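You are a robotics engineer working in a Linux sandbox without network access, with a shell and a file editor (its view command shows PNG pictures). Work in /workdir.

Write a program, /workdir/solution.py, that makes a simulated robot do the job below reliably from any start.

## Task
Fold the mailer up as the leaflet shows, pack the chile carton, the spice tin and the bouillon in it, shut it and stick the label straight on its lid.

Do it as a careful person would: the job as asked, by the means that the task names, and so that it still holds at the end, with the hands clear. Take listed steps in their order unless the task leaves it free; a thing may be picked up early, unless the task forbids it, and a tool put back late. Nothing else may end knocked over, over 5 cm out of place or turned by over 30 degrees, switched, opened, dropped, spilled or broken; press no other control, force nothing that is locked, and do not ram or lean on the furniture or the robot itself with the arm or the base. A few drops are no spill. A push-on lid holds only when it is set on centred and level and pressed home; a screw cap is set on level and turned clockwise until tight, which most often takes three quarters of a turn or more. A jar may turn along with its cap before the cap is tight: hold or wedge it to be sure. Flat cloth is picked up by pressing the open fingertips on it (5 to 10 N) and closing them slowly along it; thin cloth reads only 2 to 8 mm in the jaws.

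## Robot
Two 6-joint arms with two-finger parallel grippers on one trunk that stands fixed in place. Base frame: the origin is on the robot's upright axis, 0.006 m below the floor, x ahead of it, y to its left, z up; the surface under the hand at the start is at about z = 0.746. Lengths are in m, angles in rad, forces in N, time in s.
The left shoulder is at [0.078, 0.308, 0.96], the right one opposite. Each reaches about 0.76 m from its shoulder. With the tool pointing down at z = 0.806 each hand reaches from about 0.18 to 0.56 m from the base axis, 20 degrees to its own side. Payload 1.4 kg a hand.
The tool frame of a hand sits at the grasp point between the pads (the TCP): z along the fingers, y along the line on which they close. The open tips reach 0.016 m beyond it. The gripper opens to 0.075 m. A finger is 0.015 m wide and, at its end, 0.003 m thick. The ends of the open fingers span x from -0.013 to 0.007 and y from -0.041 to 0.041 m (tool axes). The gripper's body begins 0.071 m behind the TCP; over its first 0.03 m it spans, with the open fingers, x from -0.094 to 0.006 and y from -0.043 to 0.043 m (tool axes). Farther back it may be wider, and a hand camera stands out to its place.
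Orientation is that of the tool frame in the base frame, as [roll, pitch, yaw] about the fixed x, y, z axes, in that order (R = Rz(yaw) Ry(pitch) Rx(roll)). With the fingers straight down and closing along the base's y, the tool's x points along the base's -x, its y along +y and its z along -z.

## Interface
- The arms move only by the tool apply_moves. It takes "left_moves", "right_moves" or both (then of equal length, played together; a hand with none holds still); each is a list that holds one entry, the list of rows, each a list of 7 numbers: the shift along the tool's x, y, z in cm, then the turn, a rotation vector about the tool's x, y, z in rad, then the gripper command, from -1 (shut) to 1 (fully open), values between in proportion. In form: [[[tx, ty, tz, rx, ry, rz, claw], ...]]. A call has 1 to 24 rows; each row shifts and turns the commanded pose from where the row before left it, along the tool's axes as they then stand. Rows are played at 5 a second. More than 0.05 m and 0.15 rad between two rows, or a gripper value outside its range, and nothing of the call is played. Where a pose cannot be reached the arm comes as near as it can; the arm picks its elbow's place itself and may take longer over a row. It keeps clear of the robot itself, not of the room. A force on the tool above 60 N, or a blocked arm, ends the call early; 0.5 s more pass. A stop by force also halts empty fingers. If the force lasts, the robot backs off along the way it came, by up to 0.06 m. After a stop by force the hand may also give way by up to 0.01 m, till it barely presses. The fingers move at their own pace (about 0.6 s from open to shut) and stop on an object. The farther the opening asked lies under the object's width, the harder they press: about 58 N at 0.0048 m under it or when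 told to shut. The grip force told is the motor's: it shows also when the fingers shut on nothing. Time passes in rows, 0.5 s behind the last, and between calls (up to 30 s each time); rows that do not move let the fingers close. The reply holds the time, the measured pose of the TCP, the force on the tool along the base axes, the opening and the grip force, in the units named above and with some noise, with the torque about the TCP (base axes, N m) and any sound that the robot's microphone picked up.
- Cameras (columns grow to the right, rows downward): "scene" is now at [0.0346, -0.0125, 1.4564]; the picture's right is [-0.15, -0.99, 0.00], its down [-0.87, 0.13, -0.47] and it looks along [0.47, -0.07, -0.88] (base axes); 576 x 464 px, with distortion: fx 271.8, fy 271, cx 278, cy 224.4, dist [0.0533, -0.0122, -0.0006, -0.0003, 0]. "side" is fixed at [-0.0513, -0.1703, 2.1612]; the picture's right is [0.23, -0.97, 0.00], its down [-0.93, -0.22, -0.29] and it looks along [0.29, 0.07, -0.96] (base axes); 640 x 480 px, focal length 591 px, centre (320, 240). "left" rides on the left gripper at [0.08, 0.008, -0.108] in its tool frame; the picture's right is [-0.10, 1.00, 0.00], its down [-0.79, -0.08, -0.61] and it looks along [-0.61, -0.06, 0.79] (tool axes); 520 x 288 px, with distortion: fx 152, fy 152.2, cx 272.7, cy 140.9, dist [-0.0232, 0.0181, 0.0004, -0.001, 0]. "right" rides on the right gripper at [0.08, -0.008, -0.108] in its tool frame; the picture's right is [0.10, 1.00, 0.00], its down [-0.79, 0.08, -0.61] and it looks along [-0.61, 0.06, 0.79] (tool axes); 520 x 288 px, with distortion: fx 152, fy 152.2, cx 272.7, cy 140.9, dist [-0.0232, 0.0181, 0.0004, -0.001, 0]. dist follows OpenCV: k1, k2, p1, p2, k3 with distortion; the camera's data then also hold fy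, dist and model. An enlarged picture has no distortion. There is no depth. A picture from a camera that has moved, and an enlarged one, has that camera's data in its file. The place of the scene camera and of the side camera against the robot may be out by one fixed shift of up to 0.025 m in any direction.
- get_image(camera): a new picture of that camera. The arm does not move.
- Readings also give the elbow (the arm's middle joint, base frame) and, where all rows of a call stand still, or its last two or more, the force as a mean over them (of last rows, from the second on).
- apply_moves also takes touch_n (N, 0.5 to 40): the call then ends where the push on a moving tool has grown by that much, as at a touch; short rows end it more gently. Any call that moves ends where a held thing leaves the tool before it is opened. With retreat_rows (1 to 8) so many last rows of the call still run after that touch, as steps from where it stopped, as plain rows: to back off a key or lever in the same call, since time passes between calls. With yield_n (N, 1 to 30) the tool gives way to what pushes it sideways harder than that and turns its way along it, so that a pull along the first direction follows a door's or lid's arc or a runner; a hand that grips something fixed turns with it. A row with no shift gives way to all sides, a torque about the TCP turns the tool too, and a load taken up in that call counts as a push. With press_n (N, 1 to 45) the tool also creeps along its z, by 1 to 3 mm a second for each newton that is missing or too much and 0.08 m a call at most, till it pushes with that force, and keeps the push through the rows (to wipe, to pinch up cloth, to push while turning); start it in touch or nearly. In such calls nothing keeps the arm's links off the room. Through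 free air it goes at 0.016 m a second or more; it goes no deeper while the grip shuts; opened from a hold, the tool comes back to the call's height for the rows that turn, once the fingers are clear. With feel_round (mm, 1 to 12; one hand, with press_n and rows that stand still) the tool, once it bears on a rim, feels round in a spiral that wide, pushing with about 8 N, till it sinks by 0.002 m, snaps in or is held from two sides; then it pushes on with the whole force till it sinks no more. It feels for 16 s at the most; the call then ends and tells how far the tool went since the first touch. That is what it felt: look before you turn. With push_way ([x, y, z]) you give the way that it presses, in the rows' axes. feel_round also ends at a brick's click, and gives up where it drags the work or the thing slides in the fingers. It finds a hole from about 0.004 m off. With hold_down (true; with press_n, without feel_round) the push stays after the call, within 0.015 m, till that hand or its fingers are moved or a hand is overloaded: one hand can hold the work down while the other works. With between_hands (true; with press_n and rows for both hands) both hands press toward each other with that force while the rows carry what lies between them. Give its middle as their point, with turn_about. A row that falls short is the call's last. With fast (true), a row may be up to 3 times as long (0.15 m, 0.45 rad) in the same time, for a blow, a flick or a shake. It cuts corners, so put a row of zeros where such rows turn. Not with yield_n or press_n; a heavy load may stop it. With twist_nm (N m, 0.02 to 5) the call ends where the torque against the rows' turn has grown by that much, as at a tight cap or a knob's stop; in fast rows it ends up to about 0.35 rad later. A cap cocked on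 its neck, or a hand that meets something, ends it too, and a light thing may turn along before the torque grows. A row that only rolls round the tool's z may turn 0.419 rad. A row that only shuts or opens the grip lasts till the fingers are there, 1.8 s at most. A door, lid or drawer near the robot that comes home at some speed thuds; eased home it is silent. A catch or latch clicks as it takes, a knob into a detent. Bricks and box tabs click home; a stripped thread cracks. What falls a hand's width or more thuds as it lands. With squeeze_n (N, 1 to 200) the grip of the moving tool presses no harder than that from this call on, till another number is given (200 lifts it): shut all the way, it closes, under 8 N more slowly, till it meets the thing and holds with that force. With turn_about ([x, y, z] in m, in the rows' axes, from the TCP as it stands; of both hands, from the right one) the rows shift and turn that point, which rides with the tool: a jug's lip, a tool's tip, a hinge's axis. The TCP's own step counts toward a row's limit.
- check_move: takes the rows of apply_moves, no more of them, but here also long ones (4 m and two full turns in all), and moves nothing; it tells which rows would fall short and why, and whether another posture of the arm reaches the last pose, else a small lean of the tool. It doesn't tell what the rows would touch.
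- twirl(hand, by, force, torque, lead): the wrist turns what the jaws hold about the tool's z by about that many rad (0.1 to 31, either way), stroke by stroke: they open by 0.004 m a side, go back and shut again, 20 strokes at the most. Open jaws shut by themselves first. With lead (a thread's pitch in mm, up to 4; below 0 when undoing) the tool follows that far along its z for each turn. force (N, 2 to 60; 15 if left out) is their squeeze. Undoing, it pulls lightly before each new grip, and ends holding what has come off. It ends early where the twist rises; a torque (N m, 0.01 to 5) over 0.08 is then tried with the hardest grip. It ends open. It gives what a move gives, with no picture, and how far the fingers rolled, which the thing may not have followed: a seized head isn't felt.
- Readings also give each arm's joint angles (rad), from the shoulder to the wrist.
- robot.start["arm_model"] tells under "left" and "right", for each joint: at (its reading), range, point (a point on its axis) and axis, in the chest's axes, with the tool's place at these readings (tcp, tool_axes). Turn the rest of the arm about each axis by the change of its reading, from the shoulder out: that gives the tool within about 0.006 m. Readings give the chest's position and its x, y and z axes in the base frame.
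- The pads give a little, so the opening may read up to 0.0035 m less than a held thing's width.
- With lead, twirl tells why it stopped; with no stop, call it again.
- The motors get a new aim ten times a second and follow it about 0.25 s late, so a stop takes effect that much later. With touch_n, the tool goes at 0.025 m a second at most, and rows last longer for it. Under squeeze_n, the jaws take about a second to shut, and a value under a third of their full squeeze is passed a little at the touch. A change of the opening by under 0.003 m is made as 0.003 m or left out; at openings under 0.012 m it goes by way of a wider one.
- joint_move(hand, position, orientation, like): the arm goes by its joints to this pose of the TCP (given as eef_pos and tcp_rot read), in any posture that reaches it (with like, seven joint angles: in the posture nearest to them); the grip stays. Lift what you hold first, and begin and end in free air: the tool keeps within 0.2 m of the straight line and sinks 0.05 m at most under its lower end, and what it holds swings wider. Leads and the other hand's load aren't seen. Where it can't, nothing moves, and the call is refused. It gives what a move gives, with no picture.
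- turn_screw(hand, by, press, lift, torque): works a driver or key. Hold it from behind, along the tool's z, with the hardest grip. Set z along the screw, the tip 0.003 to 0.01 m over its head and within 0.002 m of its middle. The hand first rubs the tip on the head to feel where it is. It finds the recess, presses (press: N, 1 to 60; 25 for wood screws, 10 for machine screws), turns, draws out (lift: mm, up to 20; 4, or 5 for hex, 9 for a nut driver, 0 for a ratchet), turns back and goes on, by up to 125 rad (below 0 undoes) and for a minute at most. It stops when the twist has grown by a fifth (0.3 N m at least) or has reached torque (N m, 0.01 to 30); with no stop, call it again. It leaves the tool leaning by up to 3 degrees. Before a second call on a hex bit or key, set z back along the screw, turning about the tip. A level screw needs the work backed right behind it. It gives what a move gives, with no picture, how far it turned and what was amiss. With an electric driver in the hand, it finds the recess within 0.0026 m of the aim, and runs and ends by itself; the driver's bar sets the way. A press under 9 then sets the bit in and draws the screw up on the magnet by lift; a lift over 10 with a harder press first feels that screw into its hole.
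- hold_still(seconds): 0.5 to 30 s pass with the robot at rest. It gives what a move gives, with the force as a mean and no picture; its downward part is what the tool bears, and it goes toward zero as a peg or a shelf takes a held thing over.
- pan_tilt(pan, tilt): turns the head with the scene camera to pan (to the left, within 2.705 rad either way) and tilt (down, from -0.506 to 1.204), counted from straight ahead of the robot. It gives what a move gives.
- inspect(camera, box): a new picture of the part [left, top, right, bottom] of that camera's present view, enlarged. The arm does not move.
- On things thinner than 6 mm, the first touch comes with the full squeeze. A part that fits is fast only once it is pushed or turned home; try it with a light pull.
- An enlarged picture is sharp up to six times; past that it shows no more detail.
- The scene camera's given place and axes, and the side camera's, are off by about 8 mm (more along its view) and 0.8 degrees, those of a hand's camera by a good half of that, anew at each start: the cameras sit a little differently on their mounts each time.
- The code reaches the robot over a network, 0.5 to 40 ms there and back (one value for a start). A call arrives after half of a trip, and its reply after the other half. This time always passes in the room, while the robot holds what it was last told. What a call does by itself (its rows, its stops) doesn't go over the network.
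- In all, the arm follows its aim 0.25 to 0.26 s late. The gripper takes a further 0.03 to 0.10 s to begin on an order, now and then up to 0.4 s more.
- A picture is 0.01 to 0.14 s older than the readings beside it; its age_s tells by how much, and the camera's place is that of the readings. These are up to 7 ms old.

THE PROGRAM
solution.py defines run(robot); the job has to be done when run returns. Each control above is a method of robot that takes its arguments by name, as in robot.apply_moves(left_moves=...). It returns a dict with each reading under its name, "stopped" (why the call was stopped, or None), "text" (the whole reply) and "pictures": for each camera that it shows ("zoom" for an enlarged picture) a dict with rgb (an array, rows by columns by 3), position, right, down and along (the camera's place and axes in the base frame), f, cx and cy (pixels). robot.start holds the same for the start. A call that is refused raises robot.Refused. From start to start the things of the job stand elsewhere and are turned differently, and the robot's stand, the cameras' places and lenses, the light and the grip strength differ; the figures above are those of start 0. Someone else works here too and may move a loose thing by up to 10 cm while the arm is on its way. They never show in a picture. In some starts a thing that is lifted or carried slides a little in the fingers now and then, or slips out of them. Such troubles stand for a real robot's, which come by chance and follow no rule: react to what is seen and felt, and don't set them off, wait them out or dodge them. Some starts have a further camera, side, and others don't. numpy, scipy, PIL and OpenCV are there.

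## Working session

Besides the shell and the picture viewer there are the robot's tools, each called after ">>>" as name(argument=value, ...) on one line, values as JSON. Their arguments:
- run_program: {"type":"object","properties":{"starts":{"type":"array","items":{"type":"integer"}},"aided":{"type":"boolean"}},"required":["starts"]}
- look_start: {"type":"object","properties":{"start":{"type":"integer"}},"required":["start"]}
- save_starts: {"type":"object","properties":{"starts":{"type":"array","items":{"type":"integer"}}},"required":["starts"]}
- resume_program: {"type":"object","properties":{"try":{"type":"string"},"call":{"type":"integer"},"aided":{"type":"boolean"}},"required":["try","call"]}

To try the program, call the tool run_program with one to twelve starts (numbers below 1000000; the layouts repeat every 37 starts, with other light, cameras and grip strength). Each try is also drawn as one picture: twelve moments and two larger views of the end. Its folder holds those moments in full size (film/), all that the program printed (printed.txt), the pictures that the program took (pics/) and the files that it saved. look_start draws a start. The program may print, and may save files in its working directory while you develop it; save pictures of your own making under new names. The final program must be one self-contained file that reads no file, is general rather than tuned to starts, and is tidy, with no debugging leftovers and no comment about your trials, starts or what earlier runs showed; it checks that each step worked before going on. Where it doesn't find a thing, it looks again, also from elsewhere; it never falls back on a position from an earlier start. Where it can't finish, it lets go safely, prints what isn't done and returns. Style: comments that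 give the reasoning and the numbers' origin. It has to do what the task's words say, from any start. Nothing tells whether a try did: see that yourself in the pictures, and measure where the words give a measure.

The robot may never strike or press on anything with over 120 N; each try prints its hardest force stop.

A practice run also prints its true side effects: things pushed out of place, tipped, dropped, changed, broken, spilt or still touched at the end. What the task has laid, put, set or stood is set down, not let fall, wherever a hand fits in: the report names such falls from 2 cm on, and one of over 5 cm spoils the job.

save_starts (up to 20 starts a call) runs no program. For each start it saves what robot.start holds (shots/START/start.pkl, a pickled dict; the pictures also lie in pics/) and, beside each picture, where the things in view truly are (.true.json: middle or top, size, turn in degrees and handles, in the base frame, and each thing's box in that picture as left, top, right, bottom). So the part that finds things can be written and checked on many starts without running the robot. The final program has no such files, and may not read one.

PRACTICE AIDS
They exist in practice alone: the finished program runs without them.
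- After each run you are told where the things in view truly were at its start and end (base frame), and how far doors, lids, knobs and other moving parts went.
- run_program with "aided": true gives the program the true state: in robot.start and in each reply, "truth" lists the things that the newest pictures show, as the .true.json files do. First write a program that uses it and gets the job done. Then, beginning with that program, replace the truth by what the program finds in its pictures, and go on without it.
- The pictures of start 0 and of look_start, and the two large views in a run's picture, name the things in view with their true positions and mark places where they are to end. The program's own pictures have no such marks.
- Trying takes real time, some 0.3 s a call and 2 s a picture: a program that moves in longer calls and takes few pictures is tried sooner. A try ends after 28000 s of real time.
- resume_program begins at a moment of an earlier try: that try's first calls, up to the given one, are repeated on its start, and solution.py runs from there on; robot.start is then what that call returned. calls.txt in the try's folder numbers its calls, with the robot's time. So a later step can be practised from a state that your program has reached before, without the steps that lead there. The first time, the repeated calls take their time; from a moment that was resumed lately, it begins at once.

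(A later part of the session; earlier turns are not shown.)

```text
truly, at the start (base frame, m): mailer middle [0.476, -0.032, 0.738], turned -47.0 degrees; chile carton middle [0.714, 0.323, 0.745], turned -65.0 degrees; mailer inside top [0.479, -0.029, 0.739], turned -47.0 degrees; spice tin middle [0.523, 0.316, 0.745], turned -147.0 degrees; bouillon middle [0.456, -0.498, 0.744], turned -79.0 degrees; label middle [0.365, -0.308, 0.811], turned -115.0 degrees; mailer front wall middle [0.405, -0.099, 0.738], turned to 0.0 degrees (shut 90.0, open 0.0); mailer left front ear middle [0.317, -0.004, 0.738], turned to -0.0 degrees (shut 90.0, open 0.0); label feeder middle [0.395, -0.322, 0.774], turned -115.0 degrees; mailer right front ear middle [0.495, -0.193, 0.738], turned to -0.0 degrees (shut 90.0, open 0.0); mailer left outer wall middle [0.384, 0.067, 0.738], turned to 0.0 degrees (shut 90.0, open 0.0); mailer left wall top middle [0.36, 0.092, 0.738], turned to 0.0 degrees (shut 90.0, open 0.0); mailer left inner wall middle [0.336, 0.117, 0.738], turned to 0.0 degrees (shut 90.0, open 0.0); mailer right outer wall middle [0.569, -0.13, 0.738], turned to 0.0 degrees (shut 90.0, open 0.0); mailer right wall top middle [0.593, -0.155, 0.738], turned to 0.0 degrees (shut 90.0, open 0.0); mailer back wall middle [0.548, 0.036, 0.738], turned to -0.0 degrees (shut 90.0, open 0.0)
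truly, at the end (base frame, m): mailer middle [0.365, 0.255, 0.739], turned -140.0 degrees; chile carton middle [0.377, 0.286, 0.75], turned -52.0 degrees; mailer inside top [0.368, 0.252, 0.741], turned -140.0 degrees; spice tin middle [0.295, 0.231, 0.75], turned 129.0 degrees; bouillon middle [0.554, -0.289, 0.744], turned -72.0 degrees; label middle [0.365, -0.308, 0.811], turned -115.0 degrees; mailer right lid wing middle [0.324, 0.123, 0.867], turned to 0.6 degrees (shut 90.0, open 0.0); mailer tuck flap middle [0.419, 0.19, 0.958], turned to -1.2 degrees (shut 90.0, open 0.0); mailer lid middle [0.413, 0.197, 0.865], turned to -3.4 degrees (shut 90.0, open 0.0); mailer right wall top middle [0.289, 0.19, 0.803], turned to 80.9 degrees (shut 90.0, open 0.0); mailer right back ear middle [0.312, 0.162, 0.769], turned to 89.6 degrees (shut 90.0, open 0.0); mailer right inner wall middle [0.292, 0.193, 0.772], turned to 98.4 degrees (shut 90.0, open 0.0); mailer right outer wall middle [0.286, 0.188, 0.771], turned to 89.6 degrees (shut 90.0, open 0.0); mailer right front ear middle [0.265, 0.219, 0.771], turned to 89.6 degrees (shut 90.0, open 0.0); label feeder middle [0.395, -0.322, 0.774], turned -115.0 degrees; mailer back wall middle [0.409, 0.203, 0.769], turned to 89.4 degrees (shut 90.0, open 0.0)
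truly, parts that move: mailer front wall turns from 90 (shut) to 0 (open) degrees: 0 at the start, 0 to 146.9 on the way, 89.4 at the end; mailer left front ear turns from 90 (shut) to 0 (open) degrees: -0 at the start, -27.9 to 160.4 on the way, 89.6 at the end; mailer right front ear turns from 90 (shut) to 0 (open) degrees: -0 at the start, -27.9 to 161.5 on the way, 89.6 at the end; mailer left outer wall turns from 90 (shut) to 0 (open) degrees: 0 at the start, -0.1 to 90.4 on the way, 89.6 at the end; mailer left wall top turns from 90 (shut) to 0 (open) degrees: 0 at the start, 0 to 98.2 on the way, 81.6 at the end; mailer left inner wall turns from 90 (shut) to 0 (open) degrees: 0 at the start, 0 to 109.8 on the way, 97.7 at the end; mailer right outer wall turns from 90 (shut) to 0 (open) degrees: 0 at the start, -0.1 to 90.5 on the way, 89.6 at the end; mailer right wall top turns from 90 (shut) to 0 (open) degrees: 0 at the start, 0 to 98.3 on the way, 80.9 at the end

start 92: the program ran to its end; ended at 1381 s after 712 calls; force stops 0; side effects: none; picture: runs/105_start92/film.png
truly, at the start (base frame, m): mailer middle [0.347, -0.021, 0.737], turned -84.0 degrees; chile carton middle [0.549, 0.388, 0.745], turned -94.0 degrees; mailer inside top [0.351, -0.021, 0.739], turned -84.0 degrees; spice tin middle [0.448, 0.274, 0.744], turned -118.0 degrees; bouillon middle [0.464, -0.363, 0.744], turned 106.0 degrees; label middle [0.553, -0.284, 0.811], turned -57.0 degrees; mailer right front ear middle [0.265, -0.161, 0.737], turned to -0.0 degrees (shut 90.0, open 0.0); mailer right outer wall middle [0.362, -0.156, 0.737], turned to 0.0 degrees (shut 90.0, open 0.0); mailer right wall top middle [0.366, -0.19, 0.737], turned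 to 0.0 degrees (shut 90.0, open 0.0); mailer left outer wall middle [0.332, 0.113, 0.737], turned to 0.0 degrees (shut 90.0, open 0.0); mailer front wall middle [0.25, -0.032, 0.737], turned to 0.0 degrees (shut 90.0, open 0.0); mailer left wall top middle [0.329, 0.147, 0.737], turned to 0.0 degrees (shut 90.0, open 0.0); mailer right inner wall middle [0.37, -0.224, 0.737], turned to 0.0 degrees (shut 90.0, open 0.0); mailer left front ear middle [0.237, 0.097, 0.737], turned to -0.0 degrees (shut 90.0, open 0.0); mailer left inner wall middle [0.325, 0.182, 0.737], turned to 0.0 degrees (shut 90.0, open 0.0); mailer right back ear middle [0.458, -0.14, 0.737], turned to 0.0 degrees (shut 90.0, open 0.0)
truly, at the end (base frame, m): mailer middle [0.39, 0.004, 0.737], turned -90.0 degrees; chile carton middle [0.396, 0.06, 0.748], turned -179.0 degrees; mailer inside top [0.394, 0.004, 0.739], turned -90.0 degrees; spice tin middle [0.398, 0.003, 0.747], turned -180.0 degrees; bouillon middle [0.398, -0.053, 0.747], turned -179.0 degrees; label middle [0.395, -0.016, 0.8], turned -90.0 degrees; mailer left wall top middle [0.39, 0.104, 0.801], turned to 80.6 degrees (shut 90.0, open 0.0); mailer right wall top middle [0.39, -0.096, 0.801], turned to 81.4 degrees (shut 90.0, open 0.0); mailer left front ear middle [0.353, 0.104, 0.768], turned to 89.6 degrees (shut 90.0, open 0.0); mailer right front ear middle [0.353, -0.096, 0.768], turned to 89.6 degrees (shut 90.0, open 0.0); mailer left outer wall middle [0.39, 0.108, 0.769], turned to 89.6 degrees (shut 90.0, open 0.0); mailer right outer wall middle [0.39, -0.099, 0.769], turned to 89.6 degrees (shut 90.0, open 0.0); mailer left inner wall middle [0.39, 0.101, 0.771], turned to 98.7 degrees (shut 90.0, open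 0.0); mailer left lid wing middle [0.39, 0.095, 0.775], turned to 91.8 degrees (shut 90.0, open 0.0); mailer right inner wall middle [0.39, -0.092, 0.77], turned to 97.9 degrees (shut 90.0, open 0.0); mailer right lid wing middle [0.389, -0.087, 0.775], turned to 91.2 degrees (shut 90.0, open 0.0)
truly, parts that move: mailer right front ear turns from 90 (shut) to 0 (open) degrees: -0 at the start, -27.9 to 155.9 on the way, 89.6 at the end; mailer right outer wall turns from 90 (shut) to 0 (open) degrees: 0 at the start, -0.1 to 90.4 on the way, 89.6 at the end; mailer right wall top turns from 90 (shut) to 0 (open) degrees: 0 at the start, 0 to 98.7 on the way, 81.4 at the end; mailer left outer wall turns from 90 (shut) to 0 (open) degrees: 0 at the start, 0 to 90.4 on the way, 89.6 at the end; mailer front wall turns from 90 (shut) to 0 (open) degrees: 0 at the start, 0 to 146.9 on the way, 89.2 at the end; mailer left wall top turns from 90 (shut) to 0 (open) degrees: 0 at the start, 0 to 98.3 on the way, 80.6 at the end; mailer right inner wall turns from 90 (shut) to 0 (open) degrees: 0 at the start, 0 to 106.1 on the way, 97.9 at the end; mailer left front ear turns from 90 (shut) to 0 (open) degrees: -0 at the start, -27.9 to 164.2 on the way, 89.6 at the end

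start 93: the program ran to its end; ended at 1491 s after 751 calls; force stops 0; side effects: none; picture: runs/105_start93/film.png
truly, at the start (base frame, m): mailer middle [0.323, 0.05, 0.733], turned -110.0 degrees; chile carton middle [0.703, 0.245, 0.741], turned 44.0 degrees; mailer inside top [0.327, 0.048, 0.735], turned -110.0 degrees; spice tin middle [0.459, 0.337, 0.74], turned -64.0 degrees; bouillon middle [0.259, -0.247, 0.74], turned 8.0 degrees; label middle [0.449, -0.305, 0.807], turned -80.0 degrees; mailer right wall top middle [0.266, -0.11, 0.733], turned to 0.0 degrees (shut 90.0, open 0.0); mailer right inner wall middle [0.255, -0.143, 0.733], turned to 0.0 degrees (shut 90.0, open 0.0); mailer right outer wall middle [0.278, -0.077, 0.733], turned to 0.0 degrees (shut 90.0, open 0.0); mailer right back ear middle [0.371, -0.105, 0.733], turned to 0.0 degrees (shut 90.0, open 0.0); mailer left outer wall middle [0.368, 0.177, 0.733], turned to 0.0 degrees (shut 90.0, open 0.0); mailer left wall top middle [0.38, 0.21, 0.733], turned to 0.0 degrees (shut 90.0, open 0.0); mailer left front ear middle [0.275, 0.204, 0.733], turned to -0.0 degrees (shut 90.0, open 0.0); mailer left inner wall middle [0.391, 0.242, 0.733], turned to 0.0 degrees (shut 90.0, open 0.0); mailer right front ear middle [0.188, -0.04, 0.733], turned to -0.0 degrees (shut 90.0, open 0.0); mailer right lid wing middle [0.469, -0.125, 0.733], turned to 0.0 degrees (shut 90.0, open 0.0)
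truly, at the end (base frame, m): mailer middle [0.382, 0.046, 0.733], turned -88.0 degrees; chile carton middle [0.385, 0.103, 0.744], turned 4.0 degrees; mailer inside top [0.386, 0.046, 0.735], turned -88.0 degrees; spice tin middle [0.4, 0.046, 0.743], turned 0.0 degrees; bouillon middle [0.395, -0.015, 0.743], turned 2.0 degrees; label middle [0.382, 0.021, 0.796], turned -87.0 degrees; label feeder middle [0.482, -0.299, 0.769], turned -80.0 degrees; mailer left wall top middle [0.378, 0.146, 0.797], turned to 80.5 degrees (shut 90.0, open 0.0); mailer left front ear middle [0.341, 0.144, 0.764], turned to 89.6 degrees (shut 90.0, open 0.0); mailer left outer wall middle [0.378, 0.149, 0.765], turned to 89.6 degrees (shut 90.0, open 0.0); mailer left inner wall middle [0.378, 0.142, 0.766], turned to 98.7 degrees (shut 90.0, open 0.0); mailer left lid wing middle [0.378, 0.138, 0.77], turned to 90.3 degrees (shut 90.0, open 0.0); mailer left back ear middle [0.414, 0.147, 0.763], turned to 89.6 degrees (shut 90.0, open 0.0); mailer right wall top middle [0.386, -0.054, 0.797], turned to 81.7 degrees (shut 90.0, open 0.0); mailer right front ear middle [0.35, -0.056, 0.764], turned to 89.6 degrees (shut 90.0, open 0.0); mailer right outer wall middle [0.386, -0.058, 0.765], turned to 89.6 degrees (shut 90.0, open 0.0)
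truly, parts that move: mailer right wall top turns from 90 (shut) to 0 (open) degrees: 0 at the start, 0 to 98 on the way, 81.7 at the end; mailer right inner wall turns from 90 (shut) to 0 (open) degrees: 0 at the start, 0 to 108.1 on the way, 97.6 at the end; mailer right outer wall turns from 90 (shut) to 0 (open) degrees: 0 at the start, -0.1 to 90.5 on the way, 89.6 at the end; mailer right back ear turns from 90 (shut) to 0 (open) degrees: 0 at the start, -19.4 to 154.7 on the way, 89.6 at the end; mailer left outer wall turns from 90 (shut) to 0 (open) degrees: 0 at the start, 0 to 90.4 on the way, 89.6 at the end; mailer left wall top turns from 90 (shut) to 0 (open) degrees: 0 at the start, 0 to 99.1 on the way, 80.5 at the end; mailer left front ear turns from 90 (shut) to 0 (open) degrees: -0 at the start, -16.3 to 164.3 on the way, 89.6 at the end; mailer left inner wall turns from 90 (shut) to 0 (open) degrees: 0 at the start, 0 to 109.9 on the way, 98.7 at the end

start 94: the program ran to its end; ended at 1525 s after 793 calls; force stops 0; side effects: none; picture: runs/105_start94/film.png
truly, at the start (base frame, m): mailer middle [0.354, 0.152, 0.74], turned -115.0 degrees; chile carton middle [0.584, 0.41, 0.748], turned 165.0 degrees; mailer inside top [0.357, 0.151, 0.742], turned -115.0 degrees; spice tin middle [0.33, 0.445, 0.747], turned 135.0 degrees; bouillon middle [0.504, -0.155, 0.747], turned 3.0 degrees; label middle [0.516, -0.3, 0.814], turned -114.0 degrees; mailer left front ear middle [0.32, 0.311, 0.74], turned to -0.0 degrees (shut 90.0, open 0.0); mailer left outer wall middle [0.41, 0.275, 0.74], turned to 0.0 degrees (shut 90.0, open 0.0); mailer front wall middle [0.265, 0.193, 0.74], turned to 0.0 degrees (shut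 90.0, open 0.0); mailer left wall top middle [0.425, 0.307, 0.74], turned to 0.0 degrees (shut 90.0, open 0.0); mailer left inner wall middle [0.439, 0.338, 0.74], turned to 0.0 degrees (shut 90.0, open 0.0); label feeder middle [0.546, -0.314, 0.776], turned -114.0 degrees; mailer left back ear middle [0.496, 0.23, 0.74], turned to 0.0 degrees (shut 90.0, open 0.0); mailer back wall middle [0.443, 0.111, 0.74], turned to -0.0 degrees (shut 90.0, open 0.0); mailer right front ear middle [0.211, 0.075, 0.74], turned to -0.0 degrees (shut 90.0, open 0.0); mailer right outer wall middle [0.297, 0.03, 0.74], turned to 0.0 degrees (shut 90.0, open 0.0)
truly, at the end (base frame, m): mailer middle [0.393, 0.011, 0.74], turned -93.0 degrees; chile carton middle [0.404, 0.067, 0.751], turned 177.0 degrees; mailer inside top [0.397, 0.011, 0.742], turned -93.0 degrees; spice tin middle [0.407, 0.008, 0.75], turned 177.0 degrees; bouillon middle [0.404, -0.05, 0.75], turned -4.0 degrees; label middle [0.394, -0.005, 0.803], turned -93.0 degrees; mailer left wall top middle [0.398, 0.111, 0.804], turned to 79.7 degrees (shut 90.0, open 0.0); mailer left front ear middle [0.361, 0.113, 0.771], turned to 89.6 degrees (shut 90.0, open 0.0); mailer left outer wall middle [0.398, 0.115, 0.772], turned to 89.7 degrees (shut 90.0, open 0.0); mailer left inner wall middle [0.398, 0.108, 0.773], turned to 99.6 degrees (shut 90.0, open 0.0); mailer left lid wing middle [0.397, 0.103, 0.777], turned to 91.0 degrees (shut 90.0, open 0.0); mailer left back ear middle [0.434, 0.11, 0.77], turned to 89.6 degrees (shut 90.0, open 0.0); label feeder middle [0.546, -0.314, 0.776], turned -114.0 degrees; mailer right wall top middle [0.388, -0.089, 0.804], turned to 79.5 degrees (shut 90.0, open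 0.0); mailer right front ear middle [0.351, -0.087, 0.771], turned to 89.6 degrees (shut 90.0, open 0.0); mailer right outer wall middle [0.388, -0.092, 0.772], turned to 89.7 degrees (shut 90.0, open 0.0)
truly, parts that move: mailer left front ear turns from 90 (shut) to 0 (open) degrees: -0 at the start, -27.9 to 166.3 on the way, 89.6 at the end; mailer left outer wall turns from 90 (shut) to 0 (open) degrees: 0 at the start, -0.2 to 90.9 on the way, 89.7 at the end; mailer front wall turns from 90 (shut) to 0 (open) degrees: 0 at the start, 0 to 146.7 on the way, 89.4 at the end; mailer left wall top turns from 90 (shut) to 0 (open) degrees: 0 at the start, 0 to 98.2 on the way, 79.7 at the end; mailer left inner wall turns from 90 (shut) to 0 (open) degrees: 0 at the start, 0 to 111.4 on the way, 99.6 at the end; mailer left back ear turns from 90 (shut) to 0 (open) degrees: 0 at the start, -20.9 to 151.8 on the way, 89.6 at the end; mailer back wall turns from 90 (shut) to 0 (open) degrees: -0 at the start, -0 to 145.1 on the way, 91 at the end; mailer right front ear turns from 90 (shut) to 0 (open) degrees: -0 at the start, -27.9 to 163 on the way, 89.6 at the end

start 95: the program ran to its end; ended at 1557 s after 818 calls; force stops 0; side effects: none; picture: runs/105_start95/film.png
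truly, at the start (base frame, m): mailer middle [0.472, -0.179, 0.751], turned -35.0 degrees; chile carton middle [0.587, 0.248, 0.758], turned 72.0 degrees; mailer inside top [0.474, -0.176, 0.752], turned -35.0 degrees; spice tin middle [0.358, 0.077, 0.758], turned -148.0 degrees; bouillon middle [0.275, -0.533, 0.757], turned 30.0 degrees; label middle [0.367, -0.599, 0.824], turned -93.0 degrees; mailer left inner wall middle [0.305, -0.062, 0.751], turned to 0.0 degrees (shut 90.0, open 0.0); mailer left wall top middle [0.333, -0.082, 0.751], turned to 0.0 degrees (shut 90.0, open 0.0); mailer front wall middle [0.416, -0.259, 0.751], turned to 0.0 degrees (shut 90.0, open 0.0); mailer left front ear middle [0.31, -0.184, 0.751], turned to -0.0 degrees (shut 90.0, open 0.0); mailer left outer wall middle [0.362, -0.102, 0.751], turned to 0.0 degrees (shut 90.0, open 0.0); mailer left back ear middle [0.421, -0.025, 0.751], turned to 0.0 degrees (shut 90.0, open 0.0); mailer right front ear middle [0.523, -0.333, 0.751], turned to -0.0 degrees (shut 90.0, open 0.0); mailer left lid wing middle [0.49, 0.048, 0.751], turned to 0.0 degrees (shut 90.0, open 0.0); mailer right outer wall middle [0.583, -0.256, 0.751], turned to 0.0 degrees (shut 90.0, open 0.0); mailer back wall middle [0.528, -0.099, 0.751], turned to -0.0 degrees (shut 90.0, open 0.0)
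truly, at the end (base frame, m): mailer middle [0.389, -0.02, 0.751], turned -83.0 degrees; chile carton middle [0.386, 0.036, 0.761], turned -173.0 degrees; mailer inside top [0.393, -0.02, 0.752], turned -83.0 degrees; spice tin middle [0.395, -0.021, 0.761], turned -173.0 degrees; bouillon middle [0.411, -0.076, 0.76], turned 5.0 degrees; label middle [0.389, -0.041, 0.813], turned -82.0 degrees; mailer right wall top middle [0.401, -0.12, 0.815], turned to 78.6 degrees (shut 90.0, open 0.0); mailer left wall top middle [0.376, 0.079, 0.815], turned to 80.2 degrees (shut 90.0, open 0.0); label feeder middle [0.4, -0.601, 0.787], turned -93.0 degrees; mailer right front ear middle [0.365, -0.124, 0.782], turned to 89.6 degrees (shut 90.0, open 0.0); mailer right outer wall middle [0.402, -0.123, 0.783], turned to 89.7 degrees (shut 90.0, open 0.0); mailer left outer wall middle [0.376, 0.082, 0.783], turned to 89.6 degrees (shut 90.0, open 0.0); mailer left front ear middle [0.34, 0.074, 0.782], turned to 89.6 degrees (shut 90.0, open 0.0); mailer right inner wall middle [0.401, -0.116, 0.784], turned to 100.6 degrees (shut 90.0, open 0.0); mailer right lid wing middle [0.4, -0.111, 0.788], turned to 90.5 degrees (shut 90.0, open 0.0); mailer left inner wall middle [0.377, 0.075, 0.784], turned to 99.1 degrees (shut 90.0, open 0.0)
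truly, parts that move: mailer left inner wall turns from 90 (shut) to 0 (open) degrees: 0 at the start, 0 to 103 on the way, 99.1 at the end; mailer left wall top turns from 90 (shut) to 0 (open) degrees: 0 at the start, 0 to 99 on the way, 80.2 at the end; mailer front wall turns from 90 (shut) to 0 (open) degrees: 0 at the start, 0 to 144.8 on the way, 89.3 at the end; mailer left front ear turns from 90 (shut) to 0 (open) degrees: -0 at the start, -23.5 to 164.8 on the way, 89.6 at the end; mailer left outer wall turns from 90 (shut) to 0 (open) degrees: 0 at the start, -0.1 to 90.4 on the way, 89.6 at the end; mailer left back ear turns from 90 (shut) to 0 (open) degrees: 0 at the start, -26.1 to 157.8 on the way, 89.6 at the end; mailer right front ear turns from 90 (shut) to 0 (open) degrees: -0 at the start, -23.5 to 162.1 on the way, 89.6 at the end; mailer left lid wing turns from 90 (shut) to 0 (open) degrees: 0 at the start, 0 to 154.2 on the way, 91.3 at the end

start 96: the program ran to its end; ended at 1428 s after 713 calls; force stops 0; side effects: none; picture: runs/105_start96/film.png
truly, at the start (base frame, m): mailer middle [0.413, 0.104, 0.733], turned -90.0 degrees; chile carton middle [0.481, 0.43, 0.74], turned -169.0 degrees; mailer inside top [0.417, 0.104, 0.734], turned -90.0 degrees; spice tin middle [0.258, 0.355, 0.74], turned -70.0 degrees; bouillon middle [0.316, -0.109, 0.739], turned 106.0 degrees; label middle [0.464, -0.331, 0.807], turned -73.0 degrees; mailer right front ear middle [0.317, -0.026, 0.733], turned to -0.0 degrees (shut 90.0, open 0.0); mailer right wall top middle [0.414, -0.066, 0.733], turned to 0.0 degrees (shut 90.0, open 0.0); mailer right inner wall middle [0.414, -0.101, 0.733], turned to 0.0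 degrees (shut 90.0, open 0.0); mailer right outer wall middle [0.413, -0.031, 0.733], turned to 0.0 degrees (shut 90.0, open 0.0); mailer front wall middle [0.315, 0.103, 0.733], turned to 0.0 degrees (shut 90.0, open 0.0); mailer right back ear middle [0.51, -0.026, 0.733], turned to 0.0 degrees (shut 90.0, open 0.0); mailer left front ear middle [0.316, 0.233, 0.733], turned to -0.0 degrees (shut 90.0, open 0.0); mailer left outer wall middle [0.413, 0.239, 0.733], turned to 0.0 degrees (shut 90.0, open 0.0); mailer left wall top middle [0.413, 0.273, 0.733], turned to 0.0 degrees (shut 90.0, open 0.0); mailer left inner wall middle [0.413, 0.308, 0.733], turned to 0.0 degrees (shut 90.0, open 0.0)
truly, at the end (base frame, m): mailer middle [0.373, -0.017, 0.733], turned -94.0 degrees; chile carton middle [0.386, 0.034, 0.743], turned 174.0 degrees; mailer inside top [0.377, -0.017, 0.734], turned -94.0 degrees; spice tin middle [0.384, -0.017, 0.743], turned -6.0 degrees; bouillon middle [0.377, -0.072, 0.742], turned -6.0 degrees; label middle [0.376, -0.038, 0.796], turned -94.0 degrees; label feeder middle [0.496, -0.322, 0.769], turned -73.0 degrees; mailer right wall top middle [0.366, -0.116, 0.797], turned to 79.8 degrees (shut 90.0, open 0.0); mailer right outer wall middle [0.366, -0.12, 0.765], turned to 89.6 degrees (shut 90.0, open 0.0); mailer right front ear middle [0.329, -0.114, 0.763], turned to 89.6 degrees (shut 90.0, open 0.0); mailer right inner wall middle [0.366, -0.113, 0.766], turned to 99.4 degrees (shut 90.0, open 0.0); mailer right lid wing middle [0.366, -0.108, 0.77], turned to 89.8 degrees (shut 90.0, open 0.0); mailer right back ear middle [0.402, -0.119, 0.763], turned to 89.6 degrees (shut 90.0, open 0.0); mailer left wall top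 middle [0.38, 0.083, 0.797], turned to 80.9 degrees (shut 90.0, open 0.0); mailer left front ear middle [0.343, 0.086, 0.763], turned to 89.6 degrees (shut 90.0, open 0.0); mailer left outer wall middle [0.38, 0.087, 0.765], turned to 89.6 degrees (shut 90.0, open 0.0)
truly, parts that move: mailer right front ear turns from 90 (shut) to 0 (open) degrees: -0 at the start, -27.9 to 163.1 on the way, 89.6 at the end; mailer right wall top turns from 90 (shut) to 0 (open) degrees: 0 at the start, 0 to 97.6 on the way, 79.8 at the end; mailer right inner wall turns from 90 (shut) to 0 (open) degrees: 0 at the start, 0 to 110.2 on the way, 99.4 at the end; mailer right outer wall turns from 90 (shut) to 0 (open) degrees: 0 at the start, -0.4 to 90.5 on the way, 89.6 at the end; mailer front wall turns from 90 (shut) to 0 (open) degrees: 0 at the start, 0 to 146.7 on the way, 89.5 at the end; mailer right back ear turns from 90 (shut) to 0 (open) degrees: 0 at the start, -20.1 to 154.8 on the way, 89.6 at the end; mailer left front ear turns from 90 (shut) to 0 (open) degrees: -0 at the start, -27.9 to 163.2 on the way, 89.6 at the end; mailer left outer wall turns from 90 (shut) to 0 (open) degrees: 0 at the start, -0.2 to 90.4 on the way, 89.6 at the end

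start 97: the program ran to its end; ended at 1408 s after 731 calls; force stops 0; side effects: none; picture: runs/105_start97/film.png
truly, at the start (base frame, m): mailer middle [0.355, -0.019, 0.742], turned -105.0 degrees; chile carton middle [0.556, 0.24, 0.749], turned -11.0 degrees; mailer inside top [0.359, -0.02, 0.743], turned -105.0 degrees; spice tin middle [0.421, 0.327, 0.749], turned -164.0 degrees; bouillon middle [0.315, -0.383, 0.748], turned -107.0 degrees; label middle [0.44, -0.399, 0.815], turned -66.0 degrees; mailer left front ear middle [0.296, 0.132, 0.742], turned to -0.0 degrees (shut 90.0, open 0.0); mailer left outer wall middle [0.391, 0.111, 0.742], turned to 0.0 degrees (shut 90.0, open 0.0); mailer left wall top middle [0.4, 0.145, 0.742], turned to 0.0 degrees (shut 90.0, open 0.0); mailer front wall middle [0.261, 0.007, 0.742], turned to 0.0 degrees (shut 90.0, open 0.0); mailer right outer wall middle [0.319, -0.149, 0.742], turned to 0.0 degrees (shut 90.0, open 0.0); mailer left inner wall middle [0.409, 0.178, 0.742], turned to 0.0 degrees (shut 90.0, open 0.0); mailer right wall top middle [0.31, -0.183, 0.742], turned to 0.0 degrees (shut 90.0, open 0.0); mailer right inner wall middle [0.301, -0.216, 0.742], turned to 0.0 degrees (shut 90.0, open 0.0); mailer right front ear middle [0.228, -0.118, 0.742], turned to -0.0 degrees (shut 90.0, open 0.0); mailer left back ear middle [0.483, 0.081, 0.742], turned to 0.0 degrees (shut 90.0, open 0.0)
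truly, at the end (base frame, m): mailer middle [0.381, 0.043, 0.742], turned -75.0 degrees; chile carton middle [0.378, 0.101, 0.752], turned 13.0 degrees; mailer inside top [0.385, 0.044, 0.743], turned -75.0 degrees; spice tin middle [0.391, 0.05, 0.752], turned -167.0 degrees; bouillon middle [0.402, -0.013, 0.751], turned -167.0 degrees; label middle [0.39, 0.023, 0.804], turned -75.0 degrees; label feeder middle [0.47, -0.386, 0.778], turned -66.0 degrees; mailer left wall top middle [0.355, 0.139, 0.805], turned to 81.2 degrees (shut 90.0, open 0.0); mailer left outer wall middle [0.354, 0.143, 0.773], turned to 89.6 degrees (shut 90.0, open 0.0); mailer left back ear middle [0.39, 0.149, 0.771], turned to 89.6 degrees (shut 90.0, open 0.0); mailer left inner wall middle [0.356, 0.136, 0.775], turned to 98.1 degrees (shut 90.0, open 0.0); mailer left lid wing middle [0.357, 0.132, 0.779], turned to 89.1 degrees (shut 90.0, open 0.0); mailer left front ear middle [0.319, 0.13, 0.772], turned to 89.6 degrees (shut 90.0, open 0.0); mailer right front ear middle [0.371, -0.064, 0.772], turned to 89.6 degrees (shut 90.0, open 0.0); mailer right wall top middle [0.407, -0.054, 0.805], turned to 79.7 degrees (shut 90.0, open 0.0); mailer lid middle [0.381, 0.043, 0.802], turned to 91.2 degrees (shut 90.0, open 0.0)
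truly, parts that move: mailer left front ear turns from 90 (shut) to 0 (open) degrees: -0 at the start, -13.6 to 167.4 on the way, 89.6 at the end; mailer left outer wall turns from 90 (shut) to 0 (open) degrees: 0 at the start, 0 to 90.4 on the way, 89.6 at the end; mailer left wall top turns from 90 (shut) to 0 (open) degrees: 0 at the start, 0 to 98.9 on the way, 81.2 at the end; mailer front wall turns from 90 (shut) to 0 (open) degrees: 0 at the start, 0 to 141.4 on the way, 89.6 at the end; mailer right outer wall turns from 90 (shut) to 0 (open) degrees: 0 at the start, -0.1 to 90.4 on the way, 89.7 at the end; mailer left inner wall turns from 90 (shut) to 0 (open) degrees: 0 at the start, 0 to 109.8 on the way, 98.1 at the end; mailer right wall top turns from 90 (shut) to 0 (open) degrees: 0 at the start, 0 to 97.7 on the way, 79.7 at the end; mailer right inner wall turns from 90 (shut) to 0 (open) degrees: 0 at the start, 0 to 109.8 on the way, 99.5 at the end

start 98: the program ran to its end; ended at 1359 s after 738 calls; force stops 0; side effects: none; picture: runs/105_start98/film.png
truly, at the start (base frame, m): mailer middle [0.389, -0.027, 0.743], turned -95.0 degrees; chile carton middle [0.572, 0.176, 0.75], turned -31.0 degrees; mailer inside top [0.393, -0.028, 0.744], turned -95.0 degrees; spice tin middle [0.264, 0.213, 0.75], turned 45.0 degrees; bouillon middle [0.379, -0.413, 0.749], turned 141.0 degrees; label middle [0.483, -0.47, 0.816], turned -101.0 degrees; mailer right inner wall middle [0.369, -0.231, 0.743], turned to 0.0 degrees (shut 90.0, open 0.0); mailer right wall top middle [0.373, -0.197, 0.743], turned to 0.0 degrees (shut 90.0, open 0.0); mailer right outer wall middle [0.376, -0.162, 0.743], turned to 0.0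 degrees (shut 90.0, open 0.0); mailer right front ear middle [0.28, -0.148, 0.743], turned to -0.0 degrees (shut 90.0, open 0.0); mailer right back ear middle [0.473, -0.166, 0.743], turned to 0.0 degrees (shut 90.0, open 0.0); mailer front wall middle [0.291, -0.018, 0.743], turned to 0.0 degrees (shut 90.0, open 0.0); mailer back wall middle [0.486, -0.037, 0.743], turned to -0.0 degrees (shut 90.0, open 0.0); mailer right lid wing middle [0.573, -0.161, 0.743], turned to 0.0 degrees (shut 90.0, open 0.0); mailer left inner wall middle [0.408, 0.176, 0.743], turned to 0.0 degrees (shut 90.0, open 0.0); label feeder middle [0.515, -0.476, 0.779], turned -101.0 degrees
truly, at the end (base frame, m): mailer middle [0.376, -0.011, 0.743], turned -85.0 degrees; chile carton middle [0.385, 0.04, 0.753], turned 2.0 degrees; mailer inside top [0.38, -0.011, 0.744], turned -85.0 degrees; spice tin middle [0.393, -0.011, 0.753], turned 2.0 degrees; bouillon middle [0.387, -0.068, 0.752], turned -175.0 degrees; label middle [0.379, -0.032, 0.805], turned -84.0 degrees; mailer right wall top middle [0.386, -0.111, 0.806], turned to 80.4 degrees (shut 90.0, open 0.0); mailer right front ear middle [0.349, -0.114, 0.773], turned to 89.6 degrees (shut 90.0, open 0.0); label feeder middle [0.515, -0.476, 0.779], turned -101.0 degrees; mailer right outer wall middle [0.386, -0.114, 0.774], turned to 89.6 degrees (shut 90.0, open 0.0); mailer right inner wall middle [0.386, -0.107, 0.776], turned to 98.8 degrees (shut 90.0, open 0.0); mailer right lid wing middle [0.385, -0.102, 0.78], turned to 91.2 degrees (shut 90.0, open 0.0); mailer right back ear middle [0.422, -0.107, 0.773], turned to 89.6 degrees (shut 90.0, open 0.0); mailer left wall top middle [0.367, 0.089, 0.806], turned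 to 80.7 degrees (shut 90.0, open 0.0); mailer left front ear middle [0.331, 0.085, 0.773], turned to 89.6 degrees (shut 90.0, open 0.0); mailer left outer wall middle [0.367, 0.092, 0.774], turned to 89.6 degrees (shut 90.0, open 0.0)
truly, parts that move: mailer right inner wall turns from 90 (shut) to 0 (open) degrees: 0 at the start, 0 to 109.8 on the way, 98.8 at the end; mailer right wall top turns from 90 (shut) to 0 (open) degrees: 0 at the start, 0 to 97.8 on the way, 80.4 at the end; mailer right outer wall turns from 90 (shut) to 0 (open) degrees: 0 at the start, -0.1 to 90.5 on the way, 89.6 at the end; mailer right front ear turns from 90 (shut) to 0 (open) degrees: -0 at the start, -20.4 to 160.4 on the way, 89.6 at the end; mailer right back ear turns from 90 (shut) to 0 (open) degrees: 0 at the start, -20.7 to 153 on the way, 89.6 at the end; mailer front wall turns from 90 (shut) to 0 (open) degrees: 0 at the start, 0 to 143.7 on the way, 89.8 at the end; mailer back wall turns from 90 (shut) to 0 (open) degrees: -0 at the start, -0 to 104.9 on the way, 90.6 at the end; mailer right lid wing turns from 90 (shut) to 0 (open) degrees: 0 at the start, 0 to 154.1 on the way, 91.2 at the end

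start 99: the program ran to its end; ended at 1494 s after 803 calls; force stops 0; side effects: none; picture: runs/105_start99/film.png
truly, at the start (base frame, m): mailer middle [0.301, 0.156, 0.737], turned -76.0 degrees; chile carton middle [0.51, 0.419, 0.744], turned 38.0 degrees; mailer inside top [0.305, 0.157, 0.738], turned -76.0 degrees; spice tin middle [0.313, 0.478, 0.744], turned 11.0 degrees; bouillon middle [0.412, -0.332, 0.743], turned -95.0 degrees; label middle [0.545, -0.155, 0.81], turned -40.0 degrees; mailer left outer wall middle [0.27, 0.287, 0.737], turned to 0.0 degrees (shut 90.0, open 0.0); mailer left back ear middle [0.365, 0.305, 0.737], turned to 0.0 degrees (shut 90.0, open 0.0); mailer left wall top middle [0.262, 0.321, 0.737], turned to 0.0 degrees (shut 90.0, open 0.0); mailer left inner wall middle [0.254, 0.354, 0.737], turned to 0.0 degrees (shut 90.0, open 0.0); mailer back wall middle [0.397, 0.179, 0.737], turned to -0.0 degrees (shut 90.0, open 0.0); mailer left front ear middle [0.177, 0.259, 0.737], turned to -0.0 degrees (shut 90.0, open 0.0); mailer front wall middle [0.206, 0.133, 0.737], turned to 0.0 degrees (shut 90.0, open 0.0); mailer left lid wing middle [0.465, 0.314, 0.737], turned to 0.0 degrees (shut 90.0, open 0.0); mailer lid middle [0.491, 0.201, 0.737], turned to -0.0 degrees (shut 90.0, open 0.0); mailer right outer wall middle [0.333, 0.025, 0.737], turned to 0.0 degrees (shut 90.0, open 0.0)
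truly, at the end (base frame, m): mailer middle [0.362, 0.037, 0.737], turned -94.0 degrees; chile carton middle [0.37, 0.09, 0.747], turned -4.0 degrees; mailer inside top [0.366, 0.037, 0.738], turned -94.0 degrees; spice tin middle [0.367, 0.035, 0.747], turned -3.0 degrees; bouillon middle [0.37, -0.024, 0.746], turned 176.0 degrees; label middle [0.362, 0.016, 0.799], turned -94.0 degrees; mailer left wall top middle [0.369, 0.137, 0.8], turned to 80.0 degrees (shut 90.0, open 0.0); mailer left front ear middle [0.332, 0.139, 0.767], turned to 89.6 degrees (shut 90.0, open 0.0); mailer left outer wall middle [0.369, 0.14, 0.769], turned to 89.6 degrees (shut 90.0, open 0.0); mailer left inner wall middle [0.368, 0.133, 0.77], turned to 99.3 degrees (shut 90.0, open 0.0); mailer left lid wing middle [0.368, 0.129, 0.774], turned to 89.1 degrees (shut 90.0, open 0.0); mailer left back ear middle [0.405, 0.134, 0.767], turned to 89.6 degrees (shut 90.0, open 0.0); mailer right wall top middle [0.355, -0.063, 0.8], turned to 80.9 degrees (shut 90.0, open 0.0); mailer right outer wall middle [0.355, -0.066, 0.769], turned to 89.6 degrees (shut 90.0, open 0.0); mailer right front ear middle [0.318, -0.06, 0.767], turned to 89.6 degrees (shut 90.0, open 0.0); mailer right inner wall middle [0.355, -0.059, 0.77], turned to 98.4 degrees (shut 90.0, open 0.0)
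truly, parts that move: mailer left outer wall turns from 90 (shut) to 0 (open) degrees: 0 at the start, -0.1 to 90.4 on the way, 89.6 at the end; mailer left back ear turns from 90 (shut) to 0 (open) degrees: 0 at the start, -14.5 to 154.8 on the way, 89.6 at the end; mailer left wall top turns from 90 (shut) to 0 (open) degrees: 0 at the start, 0 to 98.2 on the way, 80 at the end; mailer left inner wall turns from 90 (shut) to 0 (open) degrees: 0 at the start, 0 to 108.2 on the way, 99.3 at the end; mailer back wall turns from 90 (shut) to 0 (open) degrees: -0 at the start, -0 to 96.9 on the way, 91 at the end; mailer left front ear turns from 90 (shut) to 0 (open) degrees: -0 at the start, -27.9 to 167.4 on the way, 89.6 at the end; mailer front wall turns from 90 (shut) to 0 (open) degrees: 0 at the start, 0 to 147 on the way, 89.4 at the end; mailer left lid wing turns from 90 (shut) to 0 (open) degrees: 0 at the start, 0 to 148.1 on the way, 89.1 at the end
```

```bash
cd /workdir; for s in 88 89 90 91 92 93 94 95 96 97 98 99; do echo "-- $s"; grep "^>>\|^FAIL" runs/105_start$s/log.txt | grep -v "run ahead" | cut -c20-130 | uniq -c; done; n=$(grep -n "== sides" runs/105_start91/log.txt | cut -d: -f1); sed -n "$n,\$p" runs/105_start91/log.txt | grep -v "picked_up.* |$" | cut -c1-150 | head -75
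```

```text
-- 88
      1 pack the bouillon: out of reach.
-- 89
-- 90
-- 91
      3 pack the bouillon: the bouillon has moved.
      2 pack the bouillon: the fingers have missed the bouillon.
      1 : could not pack the bouillon.
      1 move the chile carton out of the way: the chile carton has moved.
      1 pack the chile carton: the chile carton has moved.
      1  not pack the chile carton') phases:3073 carry_out:2913 packing:1936 insist:1480
-- 92
      1 move the chile carton out of the way: the chile carton has moved.
-- 93
-- 94
      1 fold the left outer wall and the back wall: the inner wall has caught on an ear.
-- 95
      1 lay the label on the lid: that is out of reach.
-- 96
      1 move the bouillon out of the way: the bouillon has moved.
-- 97
-- 98
-- 99
      1 pack the spice tin: the spice tin has moved.
== sides call 368 t710 cpu110
369 recheck bouillon None None 0.99
370 recheck bouillon right True 0.98 err 2,-2,1/-0
371 recheck chile carton None True 0.99 err 1,1,1/0
372 recheck label feeder None True 0.99 err 1,0,0/-0
373 recheck spice tin None True 0.92 err -1,1,0/-1
374 recheck chile carton None True 0.99 err 1,1,1/0
easiest l pack_pick 46,6,0 reach:363
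easiest l pack_pick -30,8,0 reach:336
plan r shove.<locals>.moving gap=0.012 out=57 back=59 spin=-18 | table:29 lid:61 tuck:31 Rw:3 reach:960 B:12 (1s)
plan r shove.<locals>.moving gap=0.019 out=54 back=56 spin=-22 | table:20 lid:67 tuck:35 Rw:41 reach:777 (3s)
plan r shove.<locals>.moving gap=0.012 out=60 back=54 spin=-16 | table:12 lid:59 tuck:33 reach:666 B:11 Lt:4 Lw:23 (2s)
plan r shove.<locals>.moving gap=0.012 out=60 back=62 spin=-16 | table:22 lid:51 tuck:19 reach:632 B:20 (1s)
plan r shove.<locals>.moving gap=0.027 out=60 back=51 spin=-22 | table:11 lid:68 tuck:37 Rw:11 reach:747 B:3 Lw:22 (2s)
plan r shove.<locals>.moving gap=0.012 out=56 back=52 spin=-28 | table:20 lid:67 tuck:36 Lw:20 reach:873 B:3 Rw:17 (2s)
376 shove l-222,310,49 e1,0,-5 f0,0,-1 | CAR636,281,745/-65/0
381 recheck chile carton None False 0.48
382 recheck chile carton right False 0.00
383 recheck chile carton left None 0.00
385 recheck chile carton None True 0.97 err 1,1,1/-0
387 recheck chile carton left True 0.98 err 7,-5,1/-1
395 picked_up l-190,249,5 e1,0,3 f0,-4,1 | CAR640,283,745/-64/0
396 picked_up l-190,249,5 e1,0,3 f0,-4,1 | CAR639,282,745/-63/0
399 picked_up l-190,249,5 e1,0,3 f0,-4,1 | CAR640,283,745/-60/0
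402 picked_up l-190,249,5 e1,0,3 f0,-4,1 w51.7/2 | CAR640,283,745/-59/0
403 picked_up l-190,249,30 e1,-3,-4 f0,0,-2 w51.7/2 | CAR637,282,762/-59/0
405 put_in travel | CAR393,134,826/6/15
409 put_in l-53,9,46 e-5,-6,-8 f1,0,1 w51.7/2 | CAR396,143,776/5/15
412 put_in l-53,9,18 e-4,-3,-2 f0,-1,2 w51.7/3 | CAR400,142,754/7/13
413 put_in l-53,9,17 e-2,-1,-2 f0,0,1 w51.7/2 | CAR401,140,754/7/13
414 put_in l-53,9,13 e-3,0,1 f0,-1,4 w51.7/3 | CAR401,141,753/7/12
415 put_in l-53,9,13 e-4,2,2 f0,0,3 | CAR401,143,748/7/0
416 put_in l-53,9,13 e-4,2,2 f0,0,2 |
417 put_in l-27,9,104 e2,6,3 f-1,1,-2 |
418 insist l-27,9,134 e3,5,4 f0,1,-1 |
423 recheck chile carton None True 0.94 err 6,1,0/-0
424 recheck spice tin None True 0.92 err -1,1,0/-1
426 recheck spice tin left True 0.89 err -2,-1,0/-0
432 picked_up l-301,140,5 e0,4,3 f0,0,1 w47.6/10 | TIN529,385,745/-135/0
433 picked_up l-301,140,30 e1,2,1 f0,0,-2 w47.6/10 | TIN528,385,768/-135/1
plan l pack_lowering lean=0 | lid:12 tuck:11 (1s)
435 put_in travel | TIN388,79,816/-179/2
plan l pack_lowering lean=0.26 | lid:32 tuck:30 (1s)
439 put_in l12,15,40 e-7,-7,-8 f0,0,0 w47.6/10 | TIN397,81,767/-179/2
443 put_in l12,15,12 e-2,-4,0 f0,0,2 w47.6/11 | MAI392,85,738/-88/0 CAR402,142,748/7/0 TIN400,76,748/-179/1 F89
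444 put_in l3,15,11 e3,-4,1 f2,2,-1 w47.6/11 | TIN400,79,748/-180/0
445 put_in l1,15,11 e3,-4,1 f2,2,-2 w47.6/10 | TIN399,81,748/-180/0
446 put_in l1,15,7 e3,-4,5 f0,-1,5 w47.6/11 | TIN400,81,748/-180/0
447 put_in l1,15,7 e3,-4,0 f0,0,3 |
448 put_in l1,15,7 e3,-4,0 f0,0,1 |
449 put_in l2,15,98 e8,3,5 f0,-1,-1 |
450 insist l2,15,128 e5,0,5 f0,0,-2 |
travel strain insist l 38,38,0
455 recheck spice tin None True 0.91 err 1,-1,0/-1
456 recheck bouillon None None 0.98
457 recheck bouillon right True 0.99 err 2,-2,1/-0
easiest r pack_pick 26,-2,0 label feeder:20
460 picked_up travel | BOU485,-429,744/-77/0
461 recheck bouillon right False 0.42
>> While trying to pack the bouillon: the bouillon has moved.
462 insist r588,48,80 e1,2,-1 f0,0,0 |
467 recheck bouillon None None 0.00
468 recheck bouillon right None 0.65
469 recheck bouillon left None 0.00
471 recheck bouillon None True 0.98 err -15,-2,1/0
easiest r pack_pick 26,-3,0 label feeder:17
475 recheck bouillon right True 0.97 err 3,-2,1/-1
>> While trying to pack the bouillon: the bouillon has moved.
476 insist r502,75,80 e1,2,-2 f0,0,-1 |
481 recheck bouillon None None 1.00
482 recheck bouillon right None 0.98
483 recheck bouillon left None 0.00
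485 recheck bouillon None True 0.99 err -13,-2,1/0
easiest r pack_pick 27,-4,0 label feeder:17
495 picked_up r505,75,5 e-1,4,1 f0,0,1 | BOU487,-428,744/-78/0
```

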